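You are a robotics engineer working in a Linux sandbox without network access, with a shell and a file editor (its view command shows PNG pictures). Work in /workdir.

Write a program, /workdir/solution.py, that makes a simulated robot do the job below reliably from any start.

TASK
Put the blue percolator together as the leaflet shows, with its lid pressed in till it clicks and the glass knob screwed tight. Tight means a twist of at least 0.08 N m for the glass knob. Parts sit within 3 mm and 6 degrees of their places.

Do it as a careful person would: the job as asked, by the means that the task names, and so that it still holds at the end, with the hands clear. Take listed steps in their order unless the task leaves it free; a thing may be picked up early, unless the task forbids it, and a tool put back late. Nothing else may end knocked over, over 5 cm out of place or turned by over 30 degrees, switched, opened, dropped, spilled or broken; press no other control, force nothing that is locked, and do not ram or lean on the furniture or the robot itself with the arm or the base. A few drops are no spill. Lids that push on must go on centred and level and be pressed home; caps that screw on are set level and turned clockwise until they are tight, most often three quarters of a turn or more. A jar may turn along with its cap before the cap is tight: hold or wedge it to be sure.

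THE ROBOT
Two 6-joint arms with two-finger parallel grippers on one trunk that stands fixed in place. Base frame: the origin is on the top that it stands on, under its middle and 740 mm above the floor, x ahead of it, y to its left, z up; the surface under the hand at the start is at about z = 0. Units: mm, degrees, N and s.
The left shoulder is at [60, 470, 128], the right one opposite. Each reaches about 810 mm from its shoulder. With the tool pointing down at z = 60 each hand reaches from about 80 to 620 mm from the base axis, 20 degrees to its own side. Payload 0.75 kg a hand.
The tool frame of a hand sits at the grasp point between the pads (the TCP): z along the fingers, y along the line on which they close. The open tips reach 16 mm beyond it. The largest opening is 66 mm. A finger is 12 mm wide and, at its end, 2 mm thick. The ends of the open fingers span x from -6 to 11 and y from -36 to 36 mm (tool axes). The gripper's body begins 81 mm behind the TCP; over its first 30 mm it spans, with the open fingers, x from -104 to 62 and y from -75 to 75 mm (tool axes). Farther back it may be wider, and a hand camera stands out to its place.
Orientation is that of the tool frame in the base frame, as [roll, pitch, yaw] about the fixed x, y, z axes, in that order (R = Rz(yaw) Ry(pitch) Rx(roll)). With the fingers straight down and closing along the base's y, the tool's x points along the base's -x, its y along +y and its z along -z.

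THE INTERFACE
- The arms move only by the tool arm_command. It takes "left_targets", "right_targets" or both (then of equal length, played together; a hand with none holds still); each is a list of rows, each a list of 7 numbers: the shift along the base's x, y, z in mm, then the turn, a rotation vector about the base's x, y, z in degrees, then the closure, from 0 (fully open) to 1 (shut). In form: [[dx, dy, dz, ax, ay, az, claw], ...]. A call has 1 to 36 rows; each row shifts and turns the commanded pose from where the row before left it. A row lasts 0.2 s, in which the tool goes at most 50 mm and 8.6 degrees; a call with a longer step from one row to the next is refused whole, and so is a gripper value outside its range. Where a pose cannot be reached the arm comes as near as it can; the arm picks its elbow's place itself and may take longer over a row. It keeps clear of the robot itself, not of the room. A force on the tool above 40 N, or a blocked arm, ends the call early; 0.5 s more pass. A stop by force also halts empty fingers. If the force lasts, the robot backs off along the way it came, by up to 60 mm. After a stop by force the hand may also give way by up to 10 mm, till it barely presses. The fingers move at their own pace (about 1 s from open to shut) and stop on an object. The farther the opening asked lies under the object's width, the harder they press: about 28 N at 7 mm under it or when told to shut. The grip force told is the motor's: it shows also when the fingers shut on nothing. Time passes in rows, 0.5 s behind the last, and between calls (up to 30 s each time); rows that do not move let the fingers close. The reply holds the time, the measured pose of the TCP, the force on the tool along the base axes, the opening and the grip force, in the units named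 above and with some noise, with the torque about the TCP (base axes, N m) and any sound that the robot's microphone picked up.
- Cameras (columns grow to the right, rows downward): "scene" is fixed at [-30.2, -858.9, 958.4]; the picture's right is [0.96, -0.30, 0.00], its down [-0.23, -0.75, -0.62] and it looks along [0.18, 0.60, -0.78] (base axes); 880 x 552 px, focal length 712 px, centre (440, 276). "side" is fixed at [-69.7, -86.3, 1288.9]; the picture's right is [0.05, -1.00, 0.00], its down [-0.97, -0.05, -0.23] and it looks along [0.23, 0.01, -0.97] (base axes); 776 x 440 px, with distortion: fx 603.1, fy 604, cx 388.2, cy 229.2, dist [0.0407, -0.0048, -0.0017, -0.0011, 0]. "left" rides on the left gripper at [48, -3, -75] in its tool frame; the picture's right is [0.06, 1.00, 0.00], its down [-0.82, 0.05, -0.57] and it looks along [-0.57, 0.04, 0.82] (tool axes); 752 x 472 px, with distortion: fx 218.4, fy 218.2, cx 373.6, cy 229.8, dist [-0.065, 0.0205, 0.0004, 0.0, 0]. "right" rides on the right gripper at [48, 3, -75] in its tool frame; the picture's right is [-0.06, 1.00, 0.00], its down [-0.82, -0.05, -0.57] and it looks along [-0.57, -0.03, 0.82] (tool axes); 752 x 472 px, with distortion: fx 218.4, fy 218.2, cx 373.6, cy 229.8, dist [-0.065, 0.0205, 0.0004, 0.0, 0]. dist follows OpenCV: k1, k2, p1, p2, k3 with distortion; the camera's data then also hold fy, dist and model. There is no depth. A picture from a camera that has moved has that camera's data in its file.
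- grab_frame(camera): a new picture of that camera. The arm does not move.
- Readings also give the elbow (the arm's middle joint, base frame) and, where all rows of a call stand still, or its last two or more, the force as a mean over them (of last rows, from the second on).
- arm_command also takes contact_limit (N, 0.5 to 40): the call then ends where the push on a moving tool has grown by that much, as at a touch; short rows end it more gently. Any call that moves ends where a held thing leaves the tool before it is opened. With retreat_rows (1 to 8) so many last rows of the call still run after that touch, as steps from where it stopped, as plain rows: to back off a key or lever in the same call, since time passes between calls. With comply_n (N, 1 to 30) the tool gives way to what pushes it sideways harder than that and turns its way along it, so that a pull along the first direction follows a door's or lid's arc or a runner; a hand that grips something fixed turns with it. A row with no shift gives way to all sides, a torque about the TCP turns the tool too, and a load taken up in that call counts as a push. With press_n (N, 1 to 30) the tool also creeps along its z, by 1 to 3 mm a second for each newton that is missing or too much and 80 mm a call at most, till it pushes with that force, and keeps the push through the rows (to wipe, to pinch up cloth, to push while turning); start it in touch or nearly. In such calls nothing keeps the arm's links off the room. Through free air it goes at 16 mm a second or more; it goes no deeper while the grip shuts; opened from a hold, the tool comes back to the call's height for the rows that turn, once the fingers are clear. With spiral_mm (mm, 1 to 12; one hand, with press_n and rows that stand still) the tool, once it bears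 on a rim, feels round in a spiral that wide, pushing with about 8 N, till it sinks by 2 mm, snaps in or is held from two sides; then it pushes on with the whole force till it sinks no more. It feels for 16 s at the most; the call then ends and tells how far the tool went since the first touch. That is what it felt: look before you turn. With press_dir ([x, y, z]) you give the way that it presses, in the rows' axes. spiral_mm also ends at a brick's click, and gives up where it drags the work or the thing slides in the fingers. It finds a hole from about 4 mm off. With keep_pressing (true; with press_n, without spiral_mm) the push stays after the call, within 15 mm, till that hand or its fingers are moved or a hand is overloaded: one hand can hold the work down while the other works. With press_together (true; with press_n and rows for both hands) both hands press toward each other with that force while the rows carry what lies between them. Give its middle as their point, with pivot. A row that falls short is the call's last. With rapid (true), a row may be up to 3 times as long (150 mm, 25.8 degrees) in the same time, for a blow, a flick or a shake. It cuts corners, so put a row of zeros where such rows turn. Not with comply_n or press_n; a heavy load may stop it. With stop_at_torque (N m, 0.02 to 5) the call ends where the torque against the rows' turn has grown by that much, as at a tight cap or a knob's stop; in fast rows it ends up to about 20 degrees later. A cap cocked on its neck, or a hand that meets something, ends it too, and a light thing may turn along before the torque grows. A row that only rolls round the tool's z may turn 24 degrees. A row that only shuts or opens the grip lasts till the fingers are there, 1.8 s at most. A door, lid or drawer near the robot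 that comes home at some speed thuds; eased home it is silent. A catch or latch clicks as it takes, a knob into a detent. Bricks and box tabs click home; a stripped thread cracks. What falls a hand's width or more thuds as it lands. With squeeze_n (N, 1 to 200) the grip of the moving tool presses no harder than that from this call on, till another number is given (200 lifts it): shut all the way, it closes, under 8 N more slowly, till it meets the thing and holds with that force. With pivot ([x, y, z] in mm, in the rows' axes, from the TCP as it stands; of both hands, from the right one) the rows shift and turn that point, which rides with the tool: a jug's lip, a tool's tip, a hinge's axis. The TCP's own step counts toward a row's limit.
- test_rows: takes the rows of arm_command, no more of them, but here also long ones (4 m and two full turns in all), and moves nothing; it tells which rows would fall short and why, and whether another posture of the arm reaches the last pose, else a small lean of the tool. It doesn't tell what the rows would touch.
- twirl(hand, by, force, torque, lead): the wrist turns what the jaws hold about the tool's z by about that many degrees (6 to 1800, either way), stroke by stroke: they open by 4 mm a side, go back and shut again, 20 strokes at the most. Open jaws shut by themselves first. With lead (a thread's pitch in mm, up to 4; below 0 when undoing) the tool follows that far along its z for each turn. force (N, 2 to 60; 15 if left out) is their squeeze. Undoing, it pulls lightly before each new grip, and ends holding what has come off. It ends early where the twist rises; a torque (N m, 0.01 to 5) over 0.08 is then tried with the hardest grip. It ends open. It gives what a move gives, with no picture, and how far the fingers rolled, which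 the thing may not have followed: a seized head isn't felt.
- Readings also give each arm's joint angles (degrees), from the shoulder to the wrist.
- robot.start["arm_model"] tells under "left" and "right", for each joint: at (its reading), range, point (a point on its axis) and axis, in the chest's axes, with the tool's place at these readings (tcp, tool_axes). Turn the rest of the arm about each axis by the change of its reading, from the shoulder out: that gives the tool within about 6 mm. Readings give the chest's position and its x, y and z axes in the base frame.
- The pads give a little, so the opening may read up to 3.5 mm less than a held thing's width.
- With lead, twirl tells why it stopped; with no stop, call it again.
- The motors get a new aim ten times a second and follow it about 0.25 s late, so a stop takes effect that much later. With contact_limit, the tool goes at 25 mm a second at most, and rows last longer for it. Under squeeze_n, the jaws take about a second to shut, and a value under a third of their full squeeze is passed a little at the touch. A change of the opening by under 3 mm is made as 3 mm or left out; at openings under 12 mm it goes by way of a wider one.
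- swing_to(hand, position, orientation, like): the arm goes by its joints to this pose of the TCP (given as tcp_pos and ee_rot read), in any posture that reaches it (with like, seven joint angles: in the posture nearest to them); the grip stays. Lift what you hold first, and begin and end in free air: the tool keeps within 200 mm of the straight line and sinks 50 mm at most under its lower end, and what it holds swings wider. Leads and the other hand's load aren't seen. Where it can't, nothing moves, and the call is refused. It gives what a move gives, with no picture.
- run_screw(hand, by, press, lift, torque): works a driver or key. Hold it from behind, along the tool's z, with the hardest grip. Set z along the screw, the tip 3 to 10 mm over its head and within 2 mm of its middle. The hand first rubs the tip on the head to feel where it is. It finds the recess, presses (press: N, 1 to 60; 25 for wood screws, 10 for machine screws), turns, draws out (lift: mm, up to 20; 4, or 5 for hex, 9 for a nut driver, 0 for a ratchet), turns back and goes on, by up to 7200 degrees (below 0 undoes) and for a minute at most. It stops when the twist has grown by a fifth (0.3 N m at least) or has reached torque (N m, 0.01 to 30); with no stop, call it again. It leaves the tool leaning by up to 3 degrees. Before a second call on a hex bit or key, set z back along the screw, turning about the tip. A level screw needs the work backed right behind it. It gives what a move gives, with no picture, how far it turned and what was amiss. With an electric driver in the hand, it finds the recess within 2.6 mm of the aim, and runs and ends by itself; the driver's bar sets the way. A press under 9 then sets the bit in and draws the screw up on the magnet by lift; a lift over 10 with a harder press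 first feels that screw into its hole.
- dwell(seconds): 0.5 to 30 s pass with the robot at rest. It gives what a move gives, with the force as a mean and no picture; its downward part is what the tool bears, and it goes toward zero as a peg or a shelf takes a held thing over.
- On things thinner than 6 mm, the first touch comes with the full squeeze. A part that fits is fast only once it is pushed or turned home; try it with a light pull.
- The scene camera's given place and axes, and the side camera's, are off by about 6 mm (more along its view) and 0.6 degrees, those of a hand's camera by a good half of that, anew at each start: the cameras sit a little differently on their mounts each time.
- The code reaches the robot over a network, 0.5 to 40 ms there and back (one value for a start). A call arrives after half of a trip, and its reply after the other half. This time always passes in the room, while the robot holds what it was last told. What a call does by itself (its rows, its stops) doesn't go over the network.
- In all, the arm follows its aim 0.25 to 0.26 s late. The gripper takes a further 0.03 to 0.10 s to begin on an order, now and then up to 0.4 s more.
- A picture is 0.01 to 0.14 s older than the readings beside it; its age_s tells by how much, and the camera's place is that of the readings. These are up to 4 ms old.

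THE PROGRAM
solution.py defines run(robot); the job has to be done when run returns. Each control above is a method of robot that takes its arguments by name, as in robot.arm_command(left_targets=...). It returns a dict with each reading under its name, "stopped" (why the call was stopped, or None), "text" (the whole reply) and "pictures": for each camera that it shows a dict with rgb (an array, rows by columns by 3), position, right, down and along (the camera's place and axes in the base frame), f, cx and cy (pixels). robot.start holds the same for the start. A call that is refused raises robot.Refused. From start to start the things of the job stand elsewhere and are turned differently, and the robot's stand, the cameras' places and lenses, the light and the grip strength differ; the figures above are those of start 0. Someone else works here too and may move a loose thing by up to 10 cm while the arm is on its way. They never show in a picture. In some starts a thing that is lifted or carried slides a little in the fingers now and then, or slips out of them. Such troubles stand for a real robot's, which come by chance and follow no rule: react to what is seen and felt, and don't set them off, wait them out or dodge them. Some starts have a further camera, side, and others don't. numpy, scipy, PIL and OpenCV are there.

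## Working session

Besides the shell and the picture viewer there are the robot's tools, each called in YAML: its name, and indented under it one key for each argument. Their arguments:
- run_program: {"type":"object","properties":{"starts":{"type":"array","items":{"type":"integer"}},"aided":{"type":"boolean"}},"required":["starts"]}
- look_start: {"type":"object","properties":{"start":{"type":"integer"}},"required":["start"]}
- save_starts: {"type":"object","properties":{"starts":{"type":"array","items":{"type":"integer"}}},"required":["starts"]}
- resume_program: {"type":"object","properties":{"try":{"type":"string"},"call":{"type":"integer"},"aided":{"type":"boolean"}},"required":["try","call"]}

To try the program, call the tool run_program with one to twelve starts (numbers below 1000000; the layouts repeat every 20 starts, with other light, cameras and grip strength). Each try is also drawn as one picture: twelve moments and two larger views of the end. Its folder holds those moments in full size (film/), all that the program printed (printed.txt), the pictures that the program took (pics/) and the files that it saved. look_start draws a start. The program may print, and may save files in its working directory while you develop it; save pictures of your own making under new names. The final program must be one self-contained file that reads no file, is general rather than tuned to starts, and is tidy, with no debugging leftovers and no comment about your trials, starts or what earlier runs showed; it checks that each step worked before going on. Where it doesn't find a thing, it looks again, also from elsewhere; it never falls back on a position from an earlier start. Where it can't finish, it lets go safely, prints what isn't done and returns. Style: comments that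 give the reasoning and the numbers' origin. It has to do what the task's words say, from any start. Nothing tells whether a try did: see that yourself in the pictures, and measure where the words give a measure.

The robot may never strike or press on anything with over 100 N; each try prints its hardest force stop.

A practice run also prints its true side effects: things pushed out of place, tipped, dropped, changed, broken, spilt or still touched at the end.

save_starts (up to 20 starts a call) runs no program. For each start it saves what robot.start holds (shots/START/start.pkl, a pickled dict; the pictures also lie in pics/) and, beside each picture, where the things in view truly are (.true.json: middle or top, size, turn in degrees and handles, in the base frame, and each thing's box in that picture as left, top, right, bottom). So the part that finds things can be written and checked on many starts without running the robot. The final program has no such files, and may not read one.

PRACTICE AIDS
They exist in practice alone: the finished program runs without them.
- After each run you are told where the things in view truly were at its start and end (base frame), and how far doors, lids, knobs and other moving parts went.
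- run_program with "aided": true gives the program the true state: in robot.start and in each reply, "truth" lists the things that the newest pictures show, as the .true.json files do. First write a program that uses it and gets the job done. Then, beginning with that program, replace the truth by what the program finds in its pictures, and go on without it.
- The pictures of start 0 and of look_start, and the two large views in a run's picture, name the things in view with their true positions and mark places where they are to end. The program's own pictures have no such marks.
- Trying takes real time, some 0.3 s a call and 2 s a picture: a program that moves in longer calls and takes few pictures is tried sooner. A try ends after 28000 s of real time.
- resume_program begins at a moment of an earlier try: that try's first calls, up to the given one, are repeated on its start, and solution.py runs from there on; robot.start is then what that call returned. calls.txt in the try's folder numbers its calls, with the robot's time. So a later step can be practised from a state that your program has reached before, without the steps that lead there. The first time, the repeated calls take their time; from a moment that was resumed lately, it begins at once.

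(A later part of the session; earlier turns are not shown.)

```bash
cd /workdir && cat src/f_job.py
```

```text
# ---------------------------------------------------------------- the job

def high_views(**stops):
    """Poses 320 mm up, from their bearing and distance from the shoulder and their heading off the bearing."""
    return [(side, from_polar(side, np.r_[bearing, distance, 320, off, 0, 0, 0]))
            for side in stops for bearing, distance, off in stops[side]]


# The first views show nearly all that the arms reach twice; the others look from elsewhere.
FIRST_VIEWS = high_views(
    left=[(-30, 230, -40), (-30, 370, 40), (-75, 420, -40), (-60, 230, -40), (-90, 230, 40)],
    right=[(-45, 230, -40), (-15, 230, -40), (30, 230, 0), (30, 230, 40), (45, 370, 40), (90, 230, 40)])
MORE_VIEWS = high_views(
    left=[(-15, 370, -40), (-45, 400, 0), (-75, 230, -40), (-105, 330, 0)],
    right=[(-60, 300, -40), (15, 230, -40), (15, 360, 0), (45, 230, 40), (90, 380, 0)])

GRASPED = np.array([1.2, 0.5, 1.2, 1.5, 2.0, 0.1])  # the doubt about a part that was just grasped, tool frame
LOCATED = np.array([2.0, 2.0, 1.0, 1.5, 1.5, 1.5])  # the doubt about a part that was just let go or inspected
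SEATED = np.array([0.8, 0.8, 1.0, 0.7, 0.7, 0.1])  # the play of a part in its seat

PITCH, THREAD, SCREWED = 4.0, 360, 150  # the knob's travel in a turn; its turn and its height once it is snug
# N on the knob. The firmer push keeps the pot from turning along; beyond it, the knob slides in the fingers.
PRESS, FIRM = 6.0, 13.0
TIGHT = 0.13  # N m over the free-running torque: the 0.08 asked for, and three times the doubt in that difference


class Job:
    def __init__(self, robot):
        self.world = World()
        self.arms = {side: Arm(robot, side, self.world) for side in SHOULDER}
        self.placed = {}  # the parts that are in or on the pot, with their heights
        self.done = []  # those of them that need nothing more
        self.drawn_out = set()  # the parts that have needed another try to get in
        self.turns = []  # the angle and the torque of each step by which the knob was turned
        self.failed = []  # the ways in which taking hold of the next part has failed
        self.doubts = []  # what a check left open
        self.lost_at = {}  # where parts were before they went missing
        self.upset = set()  # the parts that have been handled since they were last seen standing

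    # ------------------------------------------------------------ going about and looking

    def held(self, arm):
        return next((name for name, side in self.world.holder.items() if side == arm.side), None)

    def body(self, arm):
        """Points on a hand, and points on what it holds, tool frame."""
        name = self.held(arm)
        return hand_points(arm.gap), part_points(name, self.world.where(name)) if name else np.zeros((0, 3))

    def make_way(self, arm):
        for other in self.arms.values():
            if other is not arm:
                self.park(other)

    def travel(self, arm, goal):
        """Takes a hand to a pose near things. A long move may end 25 mm low, so it is aimed that much higher."""
        self.make_way(arm)
        self.go(arm, shifted(goal, z=25))
        arm.move([goal])

    def way_to(self, arm, goal):
        return route(arm.side, arm.tool, goal, Room(self.world), *self.body(arm))

    def go(self, arm, goal):
        tools = self.way_to(arm, goal)[1]
        if tools is None:
            raise Setback("no clear way for the %s hand" % arm.side)
        arm.follow(tools)

    def park(self, arm):
        if norm(gap_between(arm.tool, PARK[arm.side])) > 45:
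            self.go(arm, PARK[arm.side])

    def look(self, arm, fingers=False, lined_up=False):
        """Takes a picture and learns from it; the shot's `seen` names the parts that it confirmed."""
        world, shot, held = self.world, arm.shoot(), self.held(arm)
        if fingers and not held:  # they show where the camera sits on the hand
            found = world.match(shot, "tool")
            if found.share > 0.6:
                world.accept(found)
        world.mask_fingers(shot)
        tint(world, shot)
        shot.seen = {held} if held and confirm_held(world, shot, held, lined_up) else set()
        far = {name: norm(world.seen_from(shot, name)[:3, 3]) for name in world.anchor if not world.holder[name]}
        shot.seen |= {name for name in sorted(far, key=far.get) if far[name] < 550 and confirm(world, shot, name)}
        return shot

    def sight(self, arm, name, fingers=False):
        """Looks at a part, makes sure that it still is where it was, and returns the shot."""
        world, shot = self.world, self.look(arm, fingers)
        lot = world.together(name)
        if shot.seen & set(lot):
            return shot
        world.doubt(lot, [6, 6, 0, 0, 0, 0])
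        world.doubt([arm.side], ARM_ERRORS / 5)
        if [part for part in lot if confirm(world, shot, part)]:
            return shot
        self.lose(name, SHAPES[name].middle(world.where(name)))
        if name not in self.upset:
            self.failed.clear()
            self.recognise([shot], [name])
        raise Setback("the %s isn't where it was" % name)

    def lose(self, name, place):
        self.lost_at[name] = place
        for part in self.world.together(name):
            self.world.forget(part)

    def recognise(self, shots, names):
        """Enters those of these parts that the shots show."""
        world = self.world
        for name in names:
            if name not in world.anchor and identify(world, shots, name) and name == "pot":
                world.handles = range(0, 360, 20)
                for inner in self.placed:
                    if inner in ("lid", "knob") or "lid" not in self.placed:
                        self.seat(inner)
        if "pot" in world.anchor and len(world.handles) > 2 and len(shots) > 3:
            handle = find_handle(world, shots)
            world.handles = [handle, handle + 180]

    def view_from(self, side, tool):
        """A list with the shot from this pose; it is empty if what the hand holds is in the way of going there."""
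        arm = self.arms[side]
        if Room(self.world).around([tool], np.vstack(self.body(arm)))[0] < 25:
            return []
        self.make_way(arm)
        self.go(arm, tool)
        return [self.look(arm, fingers=True)]

    def survey(self, views):
        """Looks over the whole top, and enters all that stands on it."""
        world = self.world
        shots = [shot for view in views for shot in self.view_from(*view)]
        loose = [name for name in DISCS if name not in self.placed and not world.holder.get(name)]
        for name in set(loose[1:]) - set().union(*(shot.seen for shot in shots)):
            if views is FIRST_VIEWS:
                world.forget(name)
        self.recognise(shots, [name for name in loose if name in ("pot", "lid")])
        if world.leaflet is None:
            world.leaflet = find_leaflet(world, shots)
        self.recognise(shots, loose)

    def views_of(self, place):
        """The high views, sorted by how well they show this place; a free hand's are better."""
        def unfitness(view):
            side, tool = view
            return norm(carried(tool, [-90, 0, 0])[:2] - place[:2]) + 120 * bool(self.held(self.arms[side]))
        return sorted(FIRST_VIEWS + MORE_VIEWS, key=unfitness)

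    def seek(self, name, place):
        """Looks for a part that someone has moved from this place."""
        shots = []
        for view in self.views_of(place)[:5]:
            if name not in self.world.anchor:
                shots += self.view_from(*view)
                self.recognise(shots[-2:], [name])

    def inspect(self, name, place, high):
        """Takes a close look at a place on the top or on the pot: how well the part fits there, and its pose.

        Where there is no room for three close shots, the nearest of the high ones make up the number.
        """
        world, arm, shots = self.world, self.arms[min(SHOULDER, key=lambda s: norm(place - SHOULDER[s]))], []
        arm.grip(OPEN)
        for tool in close_views(Room(world), arm.side, name, place):
            if self.way_to(arm, shifted(tool, z=25))[1]:
                self.travel(arm, tool)
                shots.append(self.sight(arm, "pot") if place[2] and not shots else self.look(arm))
        shots = showing(world, shots + high, name, place + 14 * UP)[:3]
        if not shots:
            return 0.0, None
        return locate_knob(world, shots, place) if name == "knob" else locate(world, shots, name, place)

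    def hunt(self, name, place):
        """Looks for a part that may have fallen at this place, however it lies now and wherever it has rolled.

        The wider the search has been, the poorer a fit will do; the looks before the grasp check it.
        """
        world, tried, fits = self.world, [], [(0.0, None)]
        world.forget(name)
        for stage, views in enumerate((self.views_of(place)[:3], FIRST_VIEWS, MORE_VIEWS)):
            shots = [shot for view in sorted(views, key=lambda view: view[0]) for shot in self.view_from(*view)]
            for spot in sorted(suspects(world, shots, name), key=lambda spot: norm((spot - place)[:2])):
                if fits[0][0] < SURE and len(tried) < 3 + 5 * stage and all(norm(spot - t) > 20 for t in tried):
                    tried.append(spot)
                    fits = sorted(fits + [self.inspect(name, spot, shots)], key=lambda fit: -fit[0])
            score, T = fits[0]
            if score > LIKELY - 0.03 * stage:
                if not stands(world, T):
                    return world.put(name, T, LOCATED)
                self.upset.discard(name)
                return world.put(name, pose(T[:3, 3] * [1, 1, 0]), STANDING * [3, 3, 1, 1, 1, 1])

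    def find(self, name):
        """Makes sure that a part's place is known."""
        if name in self.lost_at:
            (self.hunt if name in self.upset else self.seek)(name, self.lost_at[name])
            del self.lost_at[name]
        for views in (FIRST_VIEWS, MORE_VIEWS, FIRST_VIEWS):
            if name not in self.world.anchor:
                self.survey(views)
        if name not in self.world.anchor:
            raise Failed("can't find the " + name)

    # ------------------------------------------------------------ taking and leaving a part

    def grasp(self, arm, name, hold, width, shots=()):
        """From just over a part, closes the fingers on it so that it has this pose in the tool frame.

        A knob that these shots show to lie otherwise is round enough to be taken anyway, and then put right.
        """
        world = self.world

        def at(up):
            return shifted(world.where(name) @ inverse(hold), z=up)
        over = SHAPES[name].span(world.where(name))[1] - carried(at(0), TIP)[2]
        self.upset.add(name)
        arm.approach(at(over + 5), TIP, 0.8)
        if not arm.lower(at(4), TIP, 6, 0.9) or not arm.lower(at(0.3), TIP, 2, 0.7):
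            if -arm.miss(at(0), TIP)[2] > 2.5:
                raise Setback("the fingers met something above the %s" % name)
            arm.ease()
        shot, tool = self.look(arm), at(0)
        if name == "knob" and shots:
            review_knob(world, [*shots, shot])
        if norm(arm.miss(tool, TIP)[:2]) > 4:
            raise Setback("the %s isn't between the fingers" % name)
        arm.close()
        if abs(arm.gap - width) > min(3.5, width / 2):
            raise Setback("the fingers closed to %.0f mm, which isn't the %s" % (arm.gap, name))
        taken = inverse(arm.tool) @ world.where(name)
        taken[1, 3] -= carried(inverse(arm.tool) @ tool, TIP)[1]  # the fingers draw it to their middle
        world.put(name, taken, GRASPED, holder=arm.side)

    def pick(self, name, leg):
        """Takes a part as the leg says, after two looks at it, and lifts it unless it is inside the pot."""
        world, arm = self.world, self.arms[leg.side]
        hold = inverse(leg.tool) @ world.where(name)
        over = SHAPES[name].span(world.where(name))[1] - carried(leg.tool, TIP)[2]
        arm.grip(leg.grip.opening)
        self.travel(arm, shifted(leg.tool, z=over + HOVER))
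        far = self.sight(arm, name, fingers=True)
        arm.move([shifted(world.where(name) @ inverse(hold), z=over + up) for up in (HOVER - 15, NEAR)])
        near = self.sight(arm, name)
        self.grasp(arm, name, hold, leg.grip.width, [far, near])
        if not self.inside(arm, name):
            arm.rise(35)
        self.check_hold(arm, name)
        self.look(arm)

    def check_hold(self, arm, name):
        if arm.emptied:
            raise Setback("the %s has left the fingers" % name)

    def let_go(self, arm, name):
        """Opens the fingers and draws them up until they are over the part; a tilted hand first backs away."""
        T = arm.tool @ self.world.where(name)
        arm.ease()
        self.world.put(name, T, LOCATED)
        arm.grip(arm.opening)
        if lean_of(arm.tool) < 150:
            arm.move([arm.tool @ pose(-60 * UP)])
        arm.rise(SHAPES[name].span(T)[1] - carried(arm.tool, TIP)[2] + NEAR + 5)

    def put_down(self, arm, name, spot):
        """Stands the held part on the top, at this spot or else at the nearest free one."""
        world = self.world
        spot, heading, lean = plan_setting(world, arm, name, spot)

        def at(up):
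            return tool_for(leaning(name, world.where(name), lean), spot + up * UP, heading)
        self.travel(arm, at(30))
        self.look(arm)
        self.check_hold(arm, name)
        foot = leaning(name, world.where(name), lean)[:3, 3]
        arm.approach(at(12), foot, 2.0)
        arm.lower(at(-12), foot, 2.0, 2.0, force=3.5)
        righted = lean > 0 or lean_of(arm.tool) < 150
        self.let_go(arm, name)
        if righted:  # only a close look tells how it has come to rest
            self.lose(name, spot)
        else:
            world.put(name, pose(world.where(name)[:3, 3] * [1, 1, 0]), STANDING * [3, 3, 1, 1, 1, 1])
            self.sight(arm, name)
            self.upset.discard(name)

    # ------------------------------------------------------------ putting a part in

    def seat(self, name, doubt=SEATED):
        """Enters a placed part as sitting on the axis of what holds it."""
        base = "lid" if name == "knob" else "pot"
        self.world.put(name, pose([*self.world.where(base)[:2, 3], self.placed[name]]), doubt, on=base)

    def height(self, arm, name):
        """How high the held part's foot is."""
        return (arm.tool @ self.world.where(name))[2, 3]

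    def inside(self, arm, name):
        """Whether the held part's foot is down in the pot."""
        return over_pot(self.world, arm.tool @ self.world.where(name)) and self.height(arm, name) < 122

    def draw_out(self, arm, name, why):
        """Lifts the held part back over its mouth, for another try."""
        base, height = MOUTH[name]
        arm.rise(max(0.0, carried(self.world.where(base), height * UP)[2] - self.height(arm, name)) + 20)
        self.world.doubt(self.world.together("pot"), [2, 2, 0, 0, 0, 0])
        self.drawn_out.add(name)
        raise Setback("the %s %s" % (name, why))

    def bring(self, arm, name, above, heading):
        """Carries the held part up beside the pot, and from there to a little aside from the pose above its mouth.

        The part hides what is right under it; ahead of the mouth or beside it, the camera looks past it.
        """
        ways = []
        for off in range(-135, 181, 45):
            aside = shifted(above, *GRIPS[name].aside * way(heading + np.clip(off, -50, 50)))
            entry = shifted(above, *(SHAPES["pot"].radius + SHAPES[name].radius + 15) * way(heading + off))
            if in_reach(arm.side, aside) and in_reach(arm.side, entry):
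                ways.append((self.way_to(arm, entry)[0] + OVER_THINGS * norm(aside - entry), entry, aside))
        aside = shifted(above, *GRIPS[name].aside * way(heading))
        ways.append((self.way_to(arm, aside)[0], aside, aside))
        _, entry, aside = min(ways, key=lambda w: w[0])
        self.travel(arm, entry)
        arm.move([aside])

    def fit(self, arm, name, heading):
        """Brings the held part over its mouth, lines it up by two looks, and lowers it until it bears."""
        world, grip, (base, height) = self.world, GRIPS[name], MOUTH[name]

        def over(up):
            return tool_for(world.where(name), carried(world.where(base), height * UP) + up * UP, heading)

        def seated(up):
            axis = carried(world.where(base), height * UP) if name == "knob" else world.where("pot")[:3, 3]
            return tool_for(world.where(name), np.r_[axis[:2], grip.seat + up], heading)
        if not self.inside(arm, name):
            self.bring(arm, name, over(26), heading)
            self.check_hold(arm, name)
            self.sight(arm, "pot")
            arm.move([over(26), over(20)])
            arm.approach(over(10), world.where(name)[:3, 3], 1.5)
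            self.look(arm, lined_up=name != "stem")
            self.check_hold(arm, name)
            arm.approach(over(4), world.where(name)[:3, 3], 1.0 if name == "stem" else 0.5)
        foot, heading = world.where(name)[:3, 3], heading_of(arm.tool[:3, 1]) - 90
        sunk = True
        if name == "stem":  # it has 18 mm of room in the mouth, but a narrow well to find in the floor
            sunk = arm.lower(seated(24), foot, 15, 1.5)
            if sunk:
                self.look(arm)
                foot = world.where(name)[:3, 3]
                arm.approach(seated(12), foot, 0.6)
        elif name in ("basket", "plate"):
            sunk = arm.lower(over(-7), foot, 2, 0.35) and arm.lower(seated(5), foot, 6, 0.8)
        elif name == "knob":
            sunk = arm.lower(over(-1), foot, 2, 0.5)
        if sunk:  # once the socket guides the knob, corrections would only drag the pot
            arm.lower(seated(-7), foot, 2, 2.0 if name == "knob" else 0.5)
        if 2.5 < self.height(arm, name) - grip.seat < 9 and name != "knob":
            arm.jiggle()
            arm.lower(seated(-7), foot, 2, 1.0)
        above = self.height(arm, name) - grip.seat
        if above > (7 if name == "stem" else 3.5):  # pictures tell the thin stem's height poorly
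            self.draw_out(arm, name, "stuck %.0f mm above its seat" % above)
        if name == "knob" and not -4 < above < 0.7 and name not in self.drawn_out:  # the rim is only 1.5 mm higher
            self.draw_out(arm, name, "didn't seem to rest on its thread")
        if name == "lid":
            self.press_home(arm, seated(-20), foot)
        self.placed[name] = grip.seat
        if name != "knob":
            self.leave(arm, name)

    def leave(self, arm, name):
        """Lets go of a seated part, and looks whether it is within 3 mm and 6 degrees, less a margin."""
        world, tool = self.world, arm.tool
        self.let_go(arm, name)
        if name == "lid":  # pressing shifts the light pot a little
            world.doubt(world.together("pot"), [2, 2, 0, 0, 0, 0])
            for hidden in ("stem", "basket", "plate"):
                world.forget(hidden)
        self.seat(name, 2.5 * SEATED)
        self.look(arm)
        off = inverse(world.where("pot")) @ world.where(name)
        if norm(off[:2, 3]) > 2.5 or lean_of(off) > 4.5:
            if name != "lid":
                self.grasp(arm, name, inverse(tool) @ world.anchor[name], arm.width)
                del self.placed[name]
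                self.draw_out(arm, name, "sat askew")
            self.doubts.append("the %s doesn't look right in its seat" % name)
        self.done.append(name)

    def press_home(self, arm, goal, foot):
        """Pushes the lid until it clicks; a push fit takes up to 25 N."""
        for _ in range(3):
            arm.lower(goal, foot, 1.5, 0.7, force=31, until=lambda: arm.clicked)
            if arm.clicked:
                return
            arm.ease()
        self.doubts.append("the lid's click wasn't heard")

    def regrip(self):
        """Takes hold of the knob in its socket, with the wrist turned far back."""
        world = self.world
        means = itertools.product(self.arms.values(), [hold_for("knob", tilt, TURNING_TIP) for tilt in (0, 10)])
        arm, hold = min(means, key=lambda m: stance_at_pot(world, m[0].side, "knob", m[1])[0])
        heading = stance_at_pot(world, arm.side, "knob", hold)[1]
        if heading is None:
            raise Failed("no arm can turn the knob")
        if len(self.failed) > 1 and arm.width < 5:  # the fingers keep closing on nothing
            del self.placed["knob"]
            world.on["knob"], self.turns, self.failed = None, [], []
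            raise Setback("the knob isn't in its socket")
        tool = tool_for(hold, world.where("knob")[:3, 3], heading)
        taken = inverse(tool) @ world.where("knob")
        arm.grip(GRIPS["knob"].opening)
        self.travel(arm, shifted(tool, z=overlap("knob", hold) + NEAR + 5))
        self.sight(arm, "pot")
        self.failed.append(arm.side)
        self.grasp(arm, "knob", taken, GRIPS["knob"].width)
        self.failed.clear()

    def screw(self):
        """One stroke on the knob, which sits on its thread: from a fresh grip as far round as the wrist goes."""
        world = self.world
        if sum(step for step, _ in self.turns) > 2 * THREAD:
            raise Failed("the knob doesn't get tight")
        if not world.holder["knob"]:
            self.regrip()
        arm, hold = self.arms[world.holder["knob"]], world.where("knob")
        room, place = Room(world, but=SHAPES), (arm.tool @ hold)[:3, 3]
        heading = last = heading_of(arm.tool[:3, 1]) - 90
        # The carrying grip leaves room for a quarter turn, which starts the thread.
        end = heading - (360 if self.turns else 90)
        while last > end + 1 and clearance_at(room, arm.side, "knob", hold, place, last - 10, KNOB_STOPS) > 8:
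            last -= 10
        tight = self.twist(arm, heading, last)
        self.placed["knob"] = np.clip(self.height(arm, "knob"), SCREWED, GRIPS["knob"].seat)
        self.let_go(arm, "knob")
        world.doubt(world.together("pot"), [3, 3, 0, 0, 0, 0])  # the light pot follows the hand a little
        self.seat("knob", SEATED / 2)
        if tight:
            self.done.append("knob")

    def twist(self, arm, heading, last):
        """One stroke about the knob's own axis, pressing on it; True once the knob is tight.

        The steps in which the thread runs free show how much of the torque is the wrist's friction.
        """
        world, hold, first = self.world, self.world.where("knob"), heading
        foot, place = hold[:3, 3], (arm.tool @ hold)[:3, 3]
        lowest = carried(world.where("lid"), SHAPES["lid"].height * UP)[2] + 2  # for the fingertips
        # 3 N and more of a push at rest are only the joints' friction, which gives way once they turn.
        arm.lower(shifted(arm.tool, z=lowest - carried(arm.tool, TIP)[2]), TIP, 2, 1.0, force=PRESS + 3)
        while heading > last + 1:
            steps, torques = np.reshape(self.turns, (-1, 2)).T
            free = np.median(torques[:20]) if len(torques) > 3 else 0.05
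            snug = steps.sum() > THREAD - 40 or (len(torques) > 1 and torques[-2:].mean() > free + 0.06)
            if snug and first - heading > 35:
                break  # a long stroke strains the pot sideways, and it then turns along more easily
            slack = arm.force < arm.drag  # until the push is back, the light pot turns along
            step = min(4.0 if slack else 8.0 if snug else 15.0, heading - last)
            place[2] = self.height(arm, "knob")
            fix = arm.sideways(place - carried(arm.tool, foot), 2.0 if snug else 0.9)
            sink = (arm.drag + (FIRM if snug else PRESS) - arm.force) / STIFFNESS / 2 + PITCH * step / 360
            fix[2] = -np.clip(sink, -0.8, 1.5 * (carried(arm.tool, TIP)[2] > lowest))
            parts = np.linspace(0, 1, int(step / 4) + 2)
            arc = [world.reading_for(arm.side, tool_for(hold, place, heading - k * step)) for k in parts]
            arm.send([nudged(arm.aim, gap_between(arc[0], T) + k * np.r_[fix, 0, 0, 0])
                      for k, T in zip(parts[1:], arc[1:])])
            heading -= step
            readings = [arm.torque]  # one reading is noisy by 0.03 N m
            while len(readings) < 4 and -0.02 < np.mean(readings) - free - TIGHT < 0.06:
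                arm.send([arm.aim])
                readings.append(arm.torque)
            self.turns.append((step, np.mean(readings)))
            # A torque that stays a little lower through four steps is as sure; the pot then turns along.
            lasting = len(torques) > 4 and np.mean([*torques[-3:], np.mean(readings)]) > free + TIGHT - 0.02
            if lasting or np.mean(readings) > free + TIGHT:
                if steps.sum() < THREAD - 90:
                    self.doubts.append("the knob got tight early, so it may be cocked")
                return True
        return False

    # ------------------------------------------------------------ the whole

    def recover(self):
        """After a setback: gives up what has left the fingers or may have been knocked, and draws the hands up."""
        world = self.world
        for name in self.upset - set(self.placed):
            if name in world.anchor and not world.holder[name]:
                self.lose(name, SHAPES[name].middle(world.where(name)))
        for arm in self.arms.values():
            name = self.held(arm)
            if name in self.placed:
                self.let_go(arm, name)
                self.seat(name)
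            elif name and arm.emptied:
                self.lose(name, arm.tool[:3, 3])
                if name == "knob" and "lid" in world.anchor and norm((arm.tool - world.where("lid"))[:2, 3]) < 15:
                    self.placed[name] = GRIPS[name].seat  # it may be in its socket; the next grasp tells
                    self.seat(name)
            if not self.held(arm) and arm.claw == 1:
                arm.grip(arm.gap + 10)
            if arm.tool[2, 3] < 200:
                arm.rise(min(70.0, 210 - arm.tool[2, 3]))

    def advance(self, name):
        """Takes a part one leg further: to a spot on the top, into its seat, or one stroke down its thread."""
        world, spot = self.world, None
        self.find("pot")
        if name in self.placed:
            return self.screw() if name == "knob" else self.done.append(name)
        self.find(name)
        if not world.holder[name]:
            leg = plan(world, name, self.failed) if stands(world, world.where(name)) else None
            leg = leg or plan_rescue(world, name, world.where(name), self.failed)
            if not leg:
                raise Failed("no arm can take the %s where it is" % name)
            spot = leg.spot
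            self.failed.append(leg.key)
            self.pick(name, leg)
            self.failed.clear()
        arm = self.arms[world.holder[name]]
        heading = stance_at_pot(world, arm.side, name, world.where(name))[1]
        if spot is None and heading is not None:
            self.fit(arm, name, heading)
        else:
            self.put_down(arm, name, spot)

    def add(self, name):
        """Gets one part into its place, starting afresh from what is known after each setback."""
        shaken, setbacks = False, 0
        for arm in self.arms.values():
            arm.clicked = False
        for _ in range(24):  # an untroubled part takes up to five legs
            try:
                if shaken:
                    self.recover()
                    if setbacks % 5 == 0 and not any(self.world.holder.values()):
                        self.world.unlearn()  # a false match may have misled the filter
                shaken = False
                self.advance(name)
            except Setback as what:
                print("Setback: %s." % what)
                shaken, setbacks = True, setbacks + 1
            if name in self.done:
                return
            if sum(arm.knocks for arm in self.arms.values()) > 3:
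                raise Failed("the hands keep running into something")
        raise Failed("too many setbacks with the " + name)

    def finish(self, arm):
        """Puts down what the hand still holds, and takes it out of the way."""
        for _ in range(3):
            try:
                if name := self.held(arm):
                    self.recover()
                    if self.held(arm):
                        self.put_down(arm, name, None)
                return self.park(arm)
            except (Setback, Failed, arm.robot.Refused) as what:
                print("Setback: %s." % what)


def run(robot):
    job = Job(robot)
    try:
        for name in GRIPS:
            job.add(name)
    except (Failed, robot.Refused) as why:
        print("Stopped: %s." % why)
    for arm in job.arms.values():
        job.finish(arm)
    left = ["the %s isn't in place" % name for name in GRIPS if name not in job.done] + job.doubts
    print("Not done: %s." % "; ".join(left) if left else "The percolator is put together.")
```

```bash
cd /workdir && cat src/c_arm.py && sed -n 1,110p src/d_plan.py
```

```text
# ---------------------------------------------------------------- moving an arm

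OPEN = 66.0
STIFFNESS = 1.7  # N for each millimetre that the aim lies below what the tool bears on


class Arm:
    """Moves one tool to true poses, making up for the arm's errors and for its joints' friction.

    The rows move the `aim`; when the tool comes from above, it trails the aim by `lead`.
    `drag` is the upward force that friction alone shows while the tool sinks.
    """

    def __init__(self, robot, side, world):
        self.robot, self.side, self.world = robot, side, world
        self.mounts = [inverse(read_pose(robot.start, side)) @ camera_pose(robot.start["pictures"][side])]
        self.clicked, self.knocks = False, 0
        self.take(robot.start)
        self.aim, self.lead, self.drag = self.read, np.zeros(6), 0.0
        self.claw, self.opening, self.width = max(0.0, 1 - self.gap / OPEN), OPEN, 0.0

    def take(self, reply):
        self.read, self.gap = read_pose(reply, self.side), reply[self.side + "_finger_gap"]
        self.force, self.torque = reply[self.side + "_ft_force"][2], reply[self.side + "_wrist_torque"][2]
        self.clicked |= any(word in str(reply.get("heard")) for word in ("snap", "click"))

    @property
    def tool(self):
        """The tool's true pose, as far as it is known."""
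        return self.world.true_tool(self.side, self.read)

    def send(self, aims):
        """Takes the aim through these poses, in rows just inside their limits."""
        rows, aims = [], [reachable(self.side, aim, 2.5) for aim in aims]
        for last, this in zip([self.aim] + aims, aims):
            step = gap_between(last, this)
            count = int(max(norm(step[:3]) / 45, norm(step[3:]) / 8.4)) + 1
            rows += [[*map(float, step / count), float(self.claw)]] * count
        for first in range(0, len(rows), 36):
            reply = self.robot.arm_command(**{self.side + "_targets": rows[first:first + 36]})
            self.take(reply)
            if reply["stopped"] or "out of reach" in reply["text"]:
                self.aim = self.read  # the robot then counts on from where it got to
                self.knocks += "force" in str(reply["stopped"])
                raise Setback("the %s arm stopped: %s" % (self.side, reply["stopped"] or "out of reach"))
        self.aim = aims[-1]

    def grip(self, gap):
        self.claw = 1 - min(gap, OPEN) / OPEN
        self.send([self.aim] * 3)

    def close(self):
        """Shuts the fingers on a part with the full squeeze, and notes their gap before and after."""
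        self.opening = self.gap
        self.grip(0)
        self.width = self.gap

    @property
    def emptied(self):
        return self.gap < max(self.width - 5, self.width / 2)

    def follow(self, tools):
        """A long move through these true poses, the last of which lies below the one before."""
        self.send([nudged(self.world.reading_for(self.side, T), self.lead) for T in tools])
        self.lead += 0.5 * (gap_between(self.read, self.aim) - self.lead)

    def move(self, tools):
        """A short move, counted from where the aim is: friction may leave it short, but never too long."""
        self.send([nudged(self.aim, gap_between(self.read, self.world.reading_for(self.side, T))) for T in tools])

    def rise(self, height):
        """Straight up; a second push makes up for what turning the friction round took."""
        goal = shifted(self.tool, z=height)
        for _ in range(3):
            left = goal[2, 3] - self.tool[2, 3]
            if left > 4:
                self.move([shifted(goal, z=-z) for z in np.linspace(left, 0, int(left / 15) + 2)[1:]])

    def miss(self, goal, point):
        """From where this point of the tool is to where it should be."""
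        return carried(goal, point) - carried(self.tool, point)

    def push_aim(self, shift, twist, point):
        """Shifts the aim, and turns it about this point of the tool."""
        lever = self.aim[:3, :3] @ point
        self.send([nudged(self.aim, np.r_[shift + lever - turn(twist) @ lever, twist])])

    def sideways(self, miss, within):
        """The correction of a level miss. Outward and across, different joints stick, so each is
        left alone once it is near enough, and else gets at least 0.5 mm, to get through the backlash."""
        out = way(joints_for(self.side, self.read)[0])
        parts = [(axis, miss @ axis) for axis in (out, np.cross(UP, out))]
        return sum((axis * np.sign(m) * np.clip(0.8 * abs(m), 0.5, 6) for axis, m in parts if abs(m) > within),
                   np.zeros(3))

    def approach(self, goal, point, within):
        """Sinks through free air to the goal, which shows the drag, and there corrects until this
        point of the tool is near its place and the tool's lean is right."""
        self.drag, tries = 3.0, 0
        # The joints stick and then jump by up to a millimetre, so trying for long gains nothing.
        while tries < 10:
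            miss, twist = self.miss(goal, point), gap_between(self.tool, goal)[3:]
            shift = self.sideways(miss, within) + UP * max(0.8 * miss[2], -4) * (not -1.5 < miss[2] < 2.5)
            twist *= 0.8 * (abs(twist) > [0.9, 0.9, 3])
            if not shift.any() and not twist.any():
                return
            self.push_aim(shift, twist, point)
            self.drag = max(self.drag, self.force)
            tries += 0.3 if norm(miss) > 4 else 1
        if norm(self.miss(goal, point)[:2]) > within + 2 or abs(self.miss(goal, point)[2]) > 5:
            raise Setback("the %s hand doesn't get to its place" % self.side)

    def lower(self, goal, point, step, within, force=4.5, until=lambda: False):
        """Sinks toward the goal in steps, staying over it. False if something bore this force first."""
        waited, travel = 0, 40 - self.miss(goal, point)[2]
        while (left := -self.miss(goal, point)[2]) > 0.7 and not until():
            miss = self.miss(goal, point)
            waited = waited + 1 if norm(miss[:2]) > 2 * within + 0.2 and waited < 4 else 0
            sink = 0.0 if waited else min(step, max(0.8 * left, 1.0))
            self.push_aim(self.sideways(miss, within) - UP * sink, np.zeros(3), point)
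            travel -= sink
            # Readings over 40 N would stop the arm.
            if self.force > min(self.drag + force, 36) or travel < 0:
                return False
            if left + self.miss(goal, point)[2] > 0.8 * step:  # it sank freely: the drag follows the posture
                self.drag += np.clip(self.force - self.drag, -0.2, 0.5)
        return True

    def jiggle(self):
        """Circles by a little more than the joints' backlash, so that a part caught on an edge slips off it."""
        self.send([shifted(self.aim, *2.5 * way(a)) for a in range(0, 361, 60)] + [self.aim])

    def ease(self):
        """Takes back the push, so that the hand doesn't drop when the fingers open."""
        self.send([shifted(self.aim, z=max(0.0, self.force - self.drag) / STIFFNESS)])

    def shoot(self):
        """A picture of the hand's camera, taken at rest."""
        self.send([self.aim])
        picture = self.robot.grab_frame(camera=self.side)["pictures"][self.side]
        # Where the readings put the camera on the tool is noisy by 0.1 mm; the mean is not.
        self.mounts.append(inverse(self.read) @ camera_pose(picture))
        mean = np.mean(self.mounts, axis=0)
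        return Shot(picture, self.side, pose(mean[:3, 3], nearest_rotation(mean[:3, :3])), self.gap)


# ---------------------------------------------------------------- finding a way

TIP = np.array([4.5, 0.0, 16.5])  # the middle between the fingertips' ends, tool frame
CAMERA = np.array([48.0, 0.0, -75.0])
OVER_THINGS = 6  # the extra cost of a millimetre that a part is carried over something
PARK = {side: pose([300, place[1], 330], downward(0)) for side, place in SHOULDER.items()}


def hand_points(gap, slim=False):
    """Points on the hand, tool frame: the fingers, the box that the task gives, the wrist.

    Pictures show that the body is a cross within that box; slim leaves out the box's empty corners.
    """
    fingers = [(x, side * (gap / 2 + y), z) for side in (1, -1) for x, y, z in
               [(0, 2, 16), (10, 2, 16), (-6, 3, 0), (12, 9, 0), (-13, 5, -20), (16, 18, -20),
                (-22, 7, -45), (22, 28, -40), (-27, 25, -65), (28, 30, -65)]]
    body = [(x, y, z) for x in np.linspace(-104, 62, 8) for y in np.linspace(-75, 75, 7)
            for z in (-81, -125) if z == -81 or x in (-104, 62) or abs(y) == 75]
    if slim:
        body = [p for x, y, z in body for p in ((x, np.clip(y, -32, 32), z), (np.clip(x, -35, 35), y, z))]
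    wrist = [(*(45 * way(a)[:2]), z) for a in range(0, 360, 45) for z in (-160, -200, -235)]
    return np.array(fingers + body + wrist + [(60, -20, -62), (60, 20, -62)], float)


def part_points(name, T):
    """Points on a part at T."""
    shape = SHAPES[name]
    corners = [(r, z) for r, z in shape.profile if r > 0.6 * shape.radius]
    return carried(T, [r * way(a) + z * UP for r, z in corners for a in range(0, 360, 30)] + [shape.height * UP])


class Room:
    """What is in the way: upright cylinders, rods, and the leaflet on its stand."""

    def __init__(self, world, but=()):
        # The camera mast and the arms' bases, measured in pictures.
        self.posts = [(0, 0, 50, 45), (0, 0, 35, 100)]
        for x, y, _ in SHOULDER.values():
            self.posts += [(x, y, 100, 20), (x, y, 90, 75), (x, y, 60, 165), (x - 130, y, 75, 70)]
        self.rods = [(np.array([0, 0, 90.0]), np.array([-160, 0, 560.0]), 22)]
        self.leaflet = world.leaflet
        for name in world.anchor:
            if name in but or world.holder[name]:
                continue
            T, shape = world.where(name), SHAPES[name]
            middle, top = shape.middle(T), shape.span(T)[1]
            if name == "stem":  # a rod on a foot
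                self.rods.append((T[:3, 3], carried(T, UP * shape.height), 12))
                middle, top = T[:3, 3], T[2, 3] + shape.radius
            self.posts.append((*middle[:2], shape.radius, top))
            if name == "pot":  # handle and spout stand out to 98 mm; all round, while their side is unknown
                for heading in world.handles:
                    self.posts += [(*(T[:2, 3] + r * way(heading)[:2]), 14, top) for r in (66, 87)]

    def clearance(self, points):
        """The distance of each point from the nearest thing."""
        x, y, z = np.moveaxis(points, -1, 0)
        room = []
        for px, py, radius, top in self.posts:
            out, over = np.hypot(x - px, y - py) - radius, z - top
            room.append(np.where((out > 0) & (over > 0), np.hypot(out, over), np.maximum(out, over)))
        for a, b, radius in self.rods:
            along = np.clip((points - a) @ (b - a) / norm(b - a) ** 2, 0, 1)
            room.append(norm(points - a - along[..., None] * (b - a), axis=-1) - radius)
        if self.leaflet is not None:
            u, v, w = np.moveaxis(carried(inverse(self.leaflet), points), -1, 0)
            room.append(np.max([abs(u) - 210, 0.454 * w - 0.891 * (v + 96), w - 265,
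                                0.21 * w + 0.978 * (v - 96)], axis=0))
        return np.min(room, axis=0)

    def around(self, tools, points):
        """The least clearance of these points of the tool, at each of its poses."""
        return self.clearance(np.array([carried(T, points) for T in tools])).min(1)


def polar(side, tool):
    """A tool pose as bearing and distance from the shoulder, height, heading off the bearing, and the rest."""
    out = tool[:3, 3] - SHOULDER[side]
    bearing, heading = heading_of(out), heading_of(tool[:3, 1]) - 90
    return np.r_[bearing, norm(out[:2]), tool[2, 3], (heading - bearing + 180) % 360 - 180,
                 turn_of(turn([0, 0, -heading]) @ tool[:3, :3] @ downward(0))]


def from_polar(side, p):
    return pose([*(SHOULDER[side] + p[1] * way(p[0]))[:2], p[2]],
                turn([0, 0, p[0] + p[3]]) @ turn(p[4:]) @ downward(0))


def route(side, start, goal, room, hand, load):
    """The cost and the poses of the best way round the shoulder, for these points of the hand and its load.

    It keeps 30 mm clear. An empty hand stays up; a load is kept low and off other things, in case it slips.
    On the way the tool tilts by 25 degrees at most, which the wrist can follow at every heading.
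    """
    a, b = polar(side, start), polar(side, shifted(goal, z=15))
    count = int(max(norm(goal[:2, 3] - start[:2, 3]) / 30, abs(b[0] + b[3] - a[0] - a[3]) / 8)) + 2
    points, up, ways = np.vstack([hand, load]), np.eye(7)[2], []
    for bulge in (0, -70, 70, -140):
        steps = np.linspace(*[np.r_[p[:4], p[4:] * 25 / max(25, norm(p[4:]))] for p in (a, b)], count)
        steps[:, 1] += bulge * np.sin(np.linspace(0, np.pi, count))
        flat = np.array([carried(from_polar(side, p * (1 - up)), points) for p in steps])
        heights = 45 - flat[..., 2].min(1) if len(load) else np.full(count, max(a[2], b[2]))
        heights[[0, -1]] = np.maximum(heights[[0, -1]], [a[2], b[2]])
        tight = np.ones(count, bool)
        while tight.any():
            tight[tight] = room.clearance(flat[tight] + heights[tight, None, None] * UP).min(1) < 30
            tight &= heights < 330
            heights[tight] += 20
        # Up once and down once, a step early and a step late, as the arm cuts corners.
        early = np.maximum.accumulate(np.r_[heights[1:], heights[-1]].clip(heights[0]))
```

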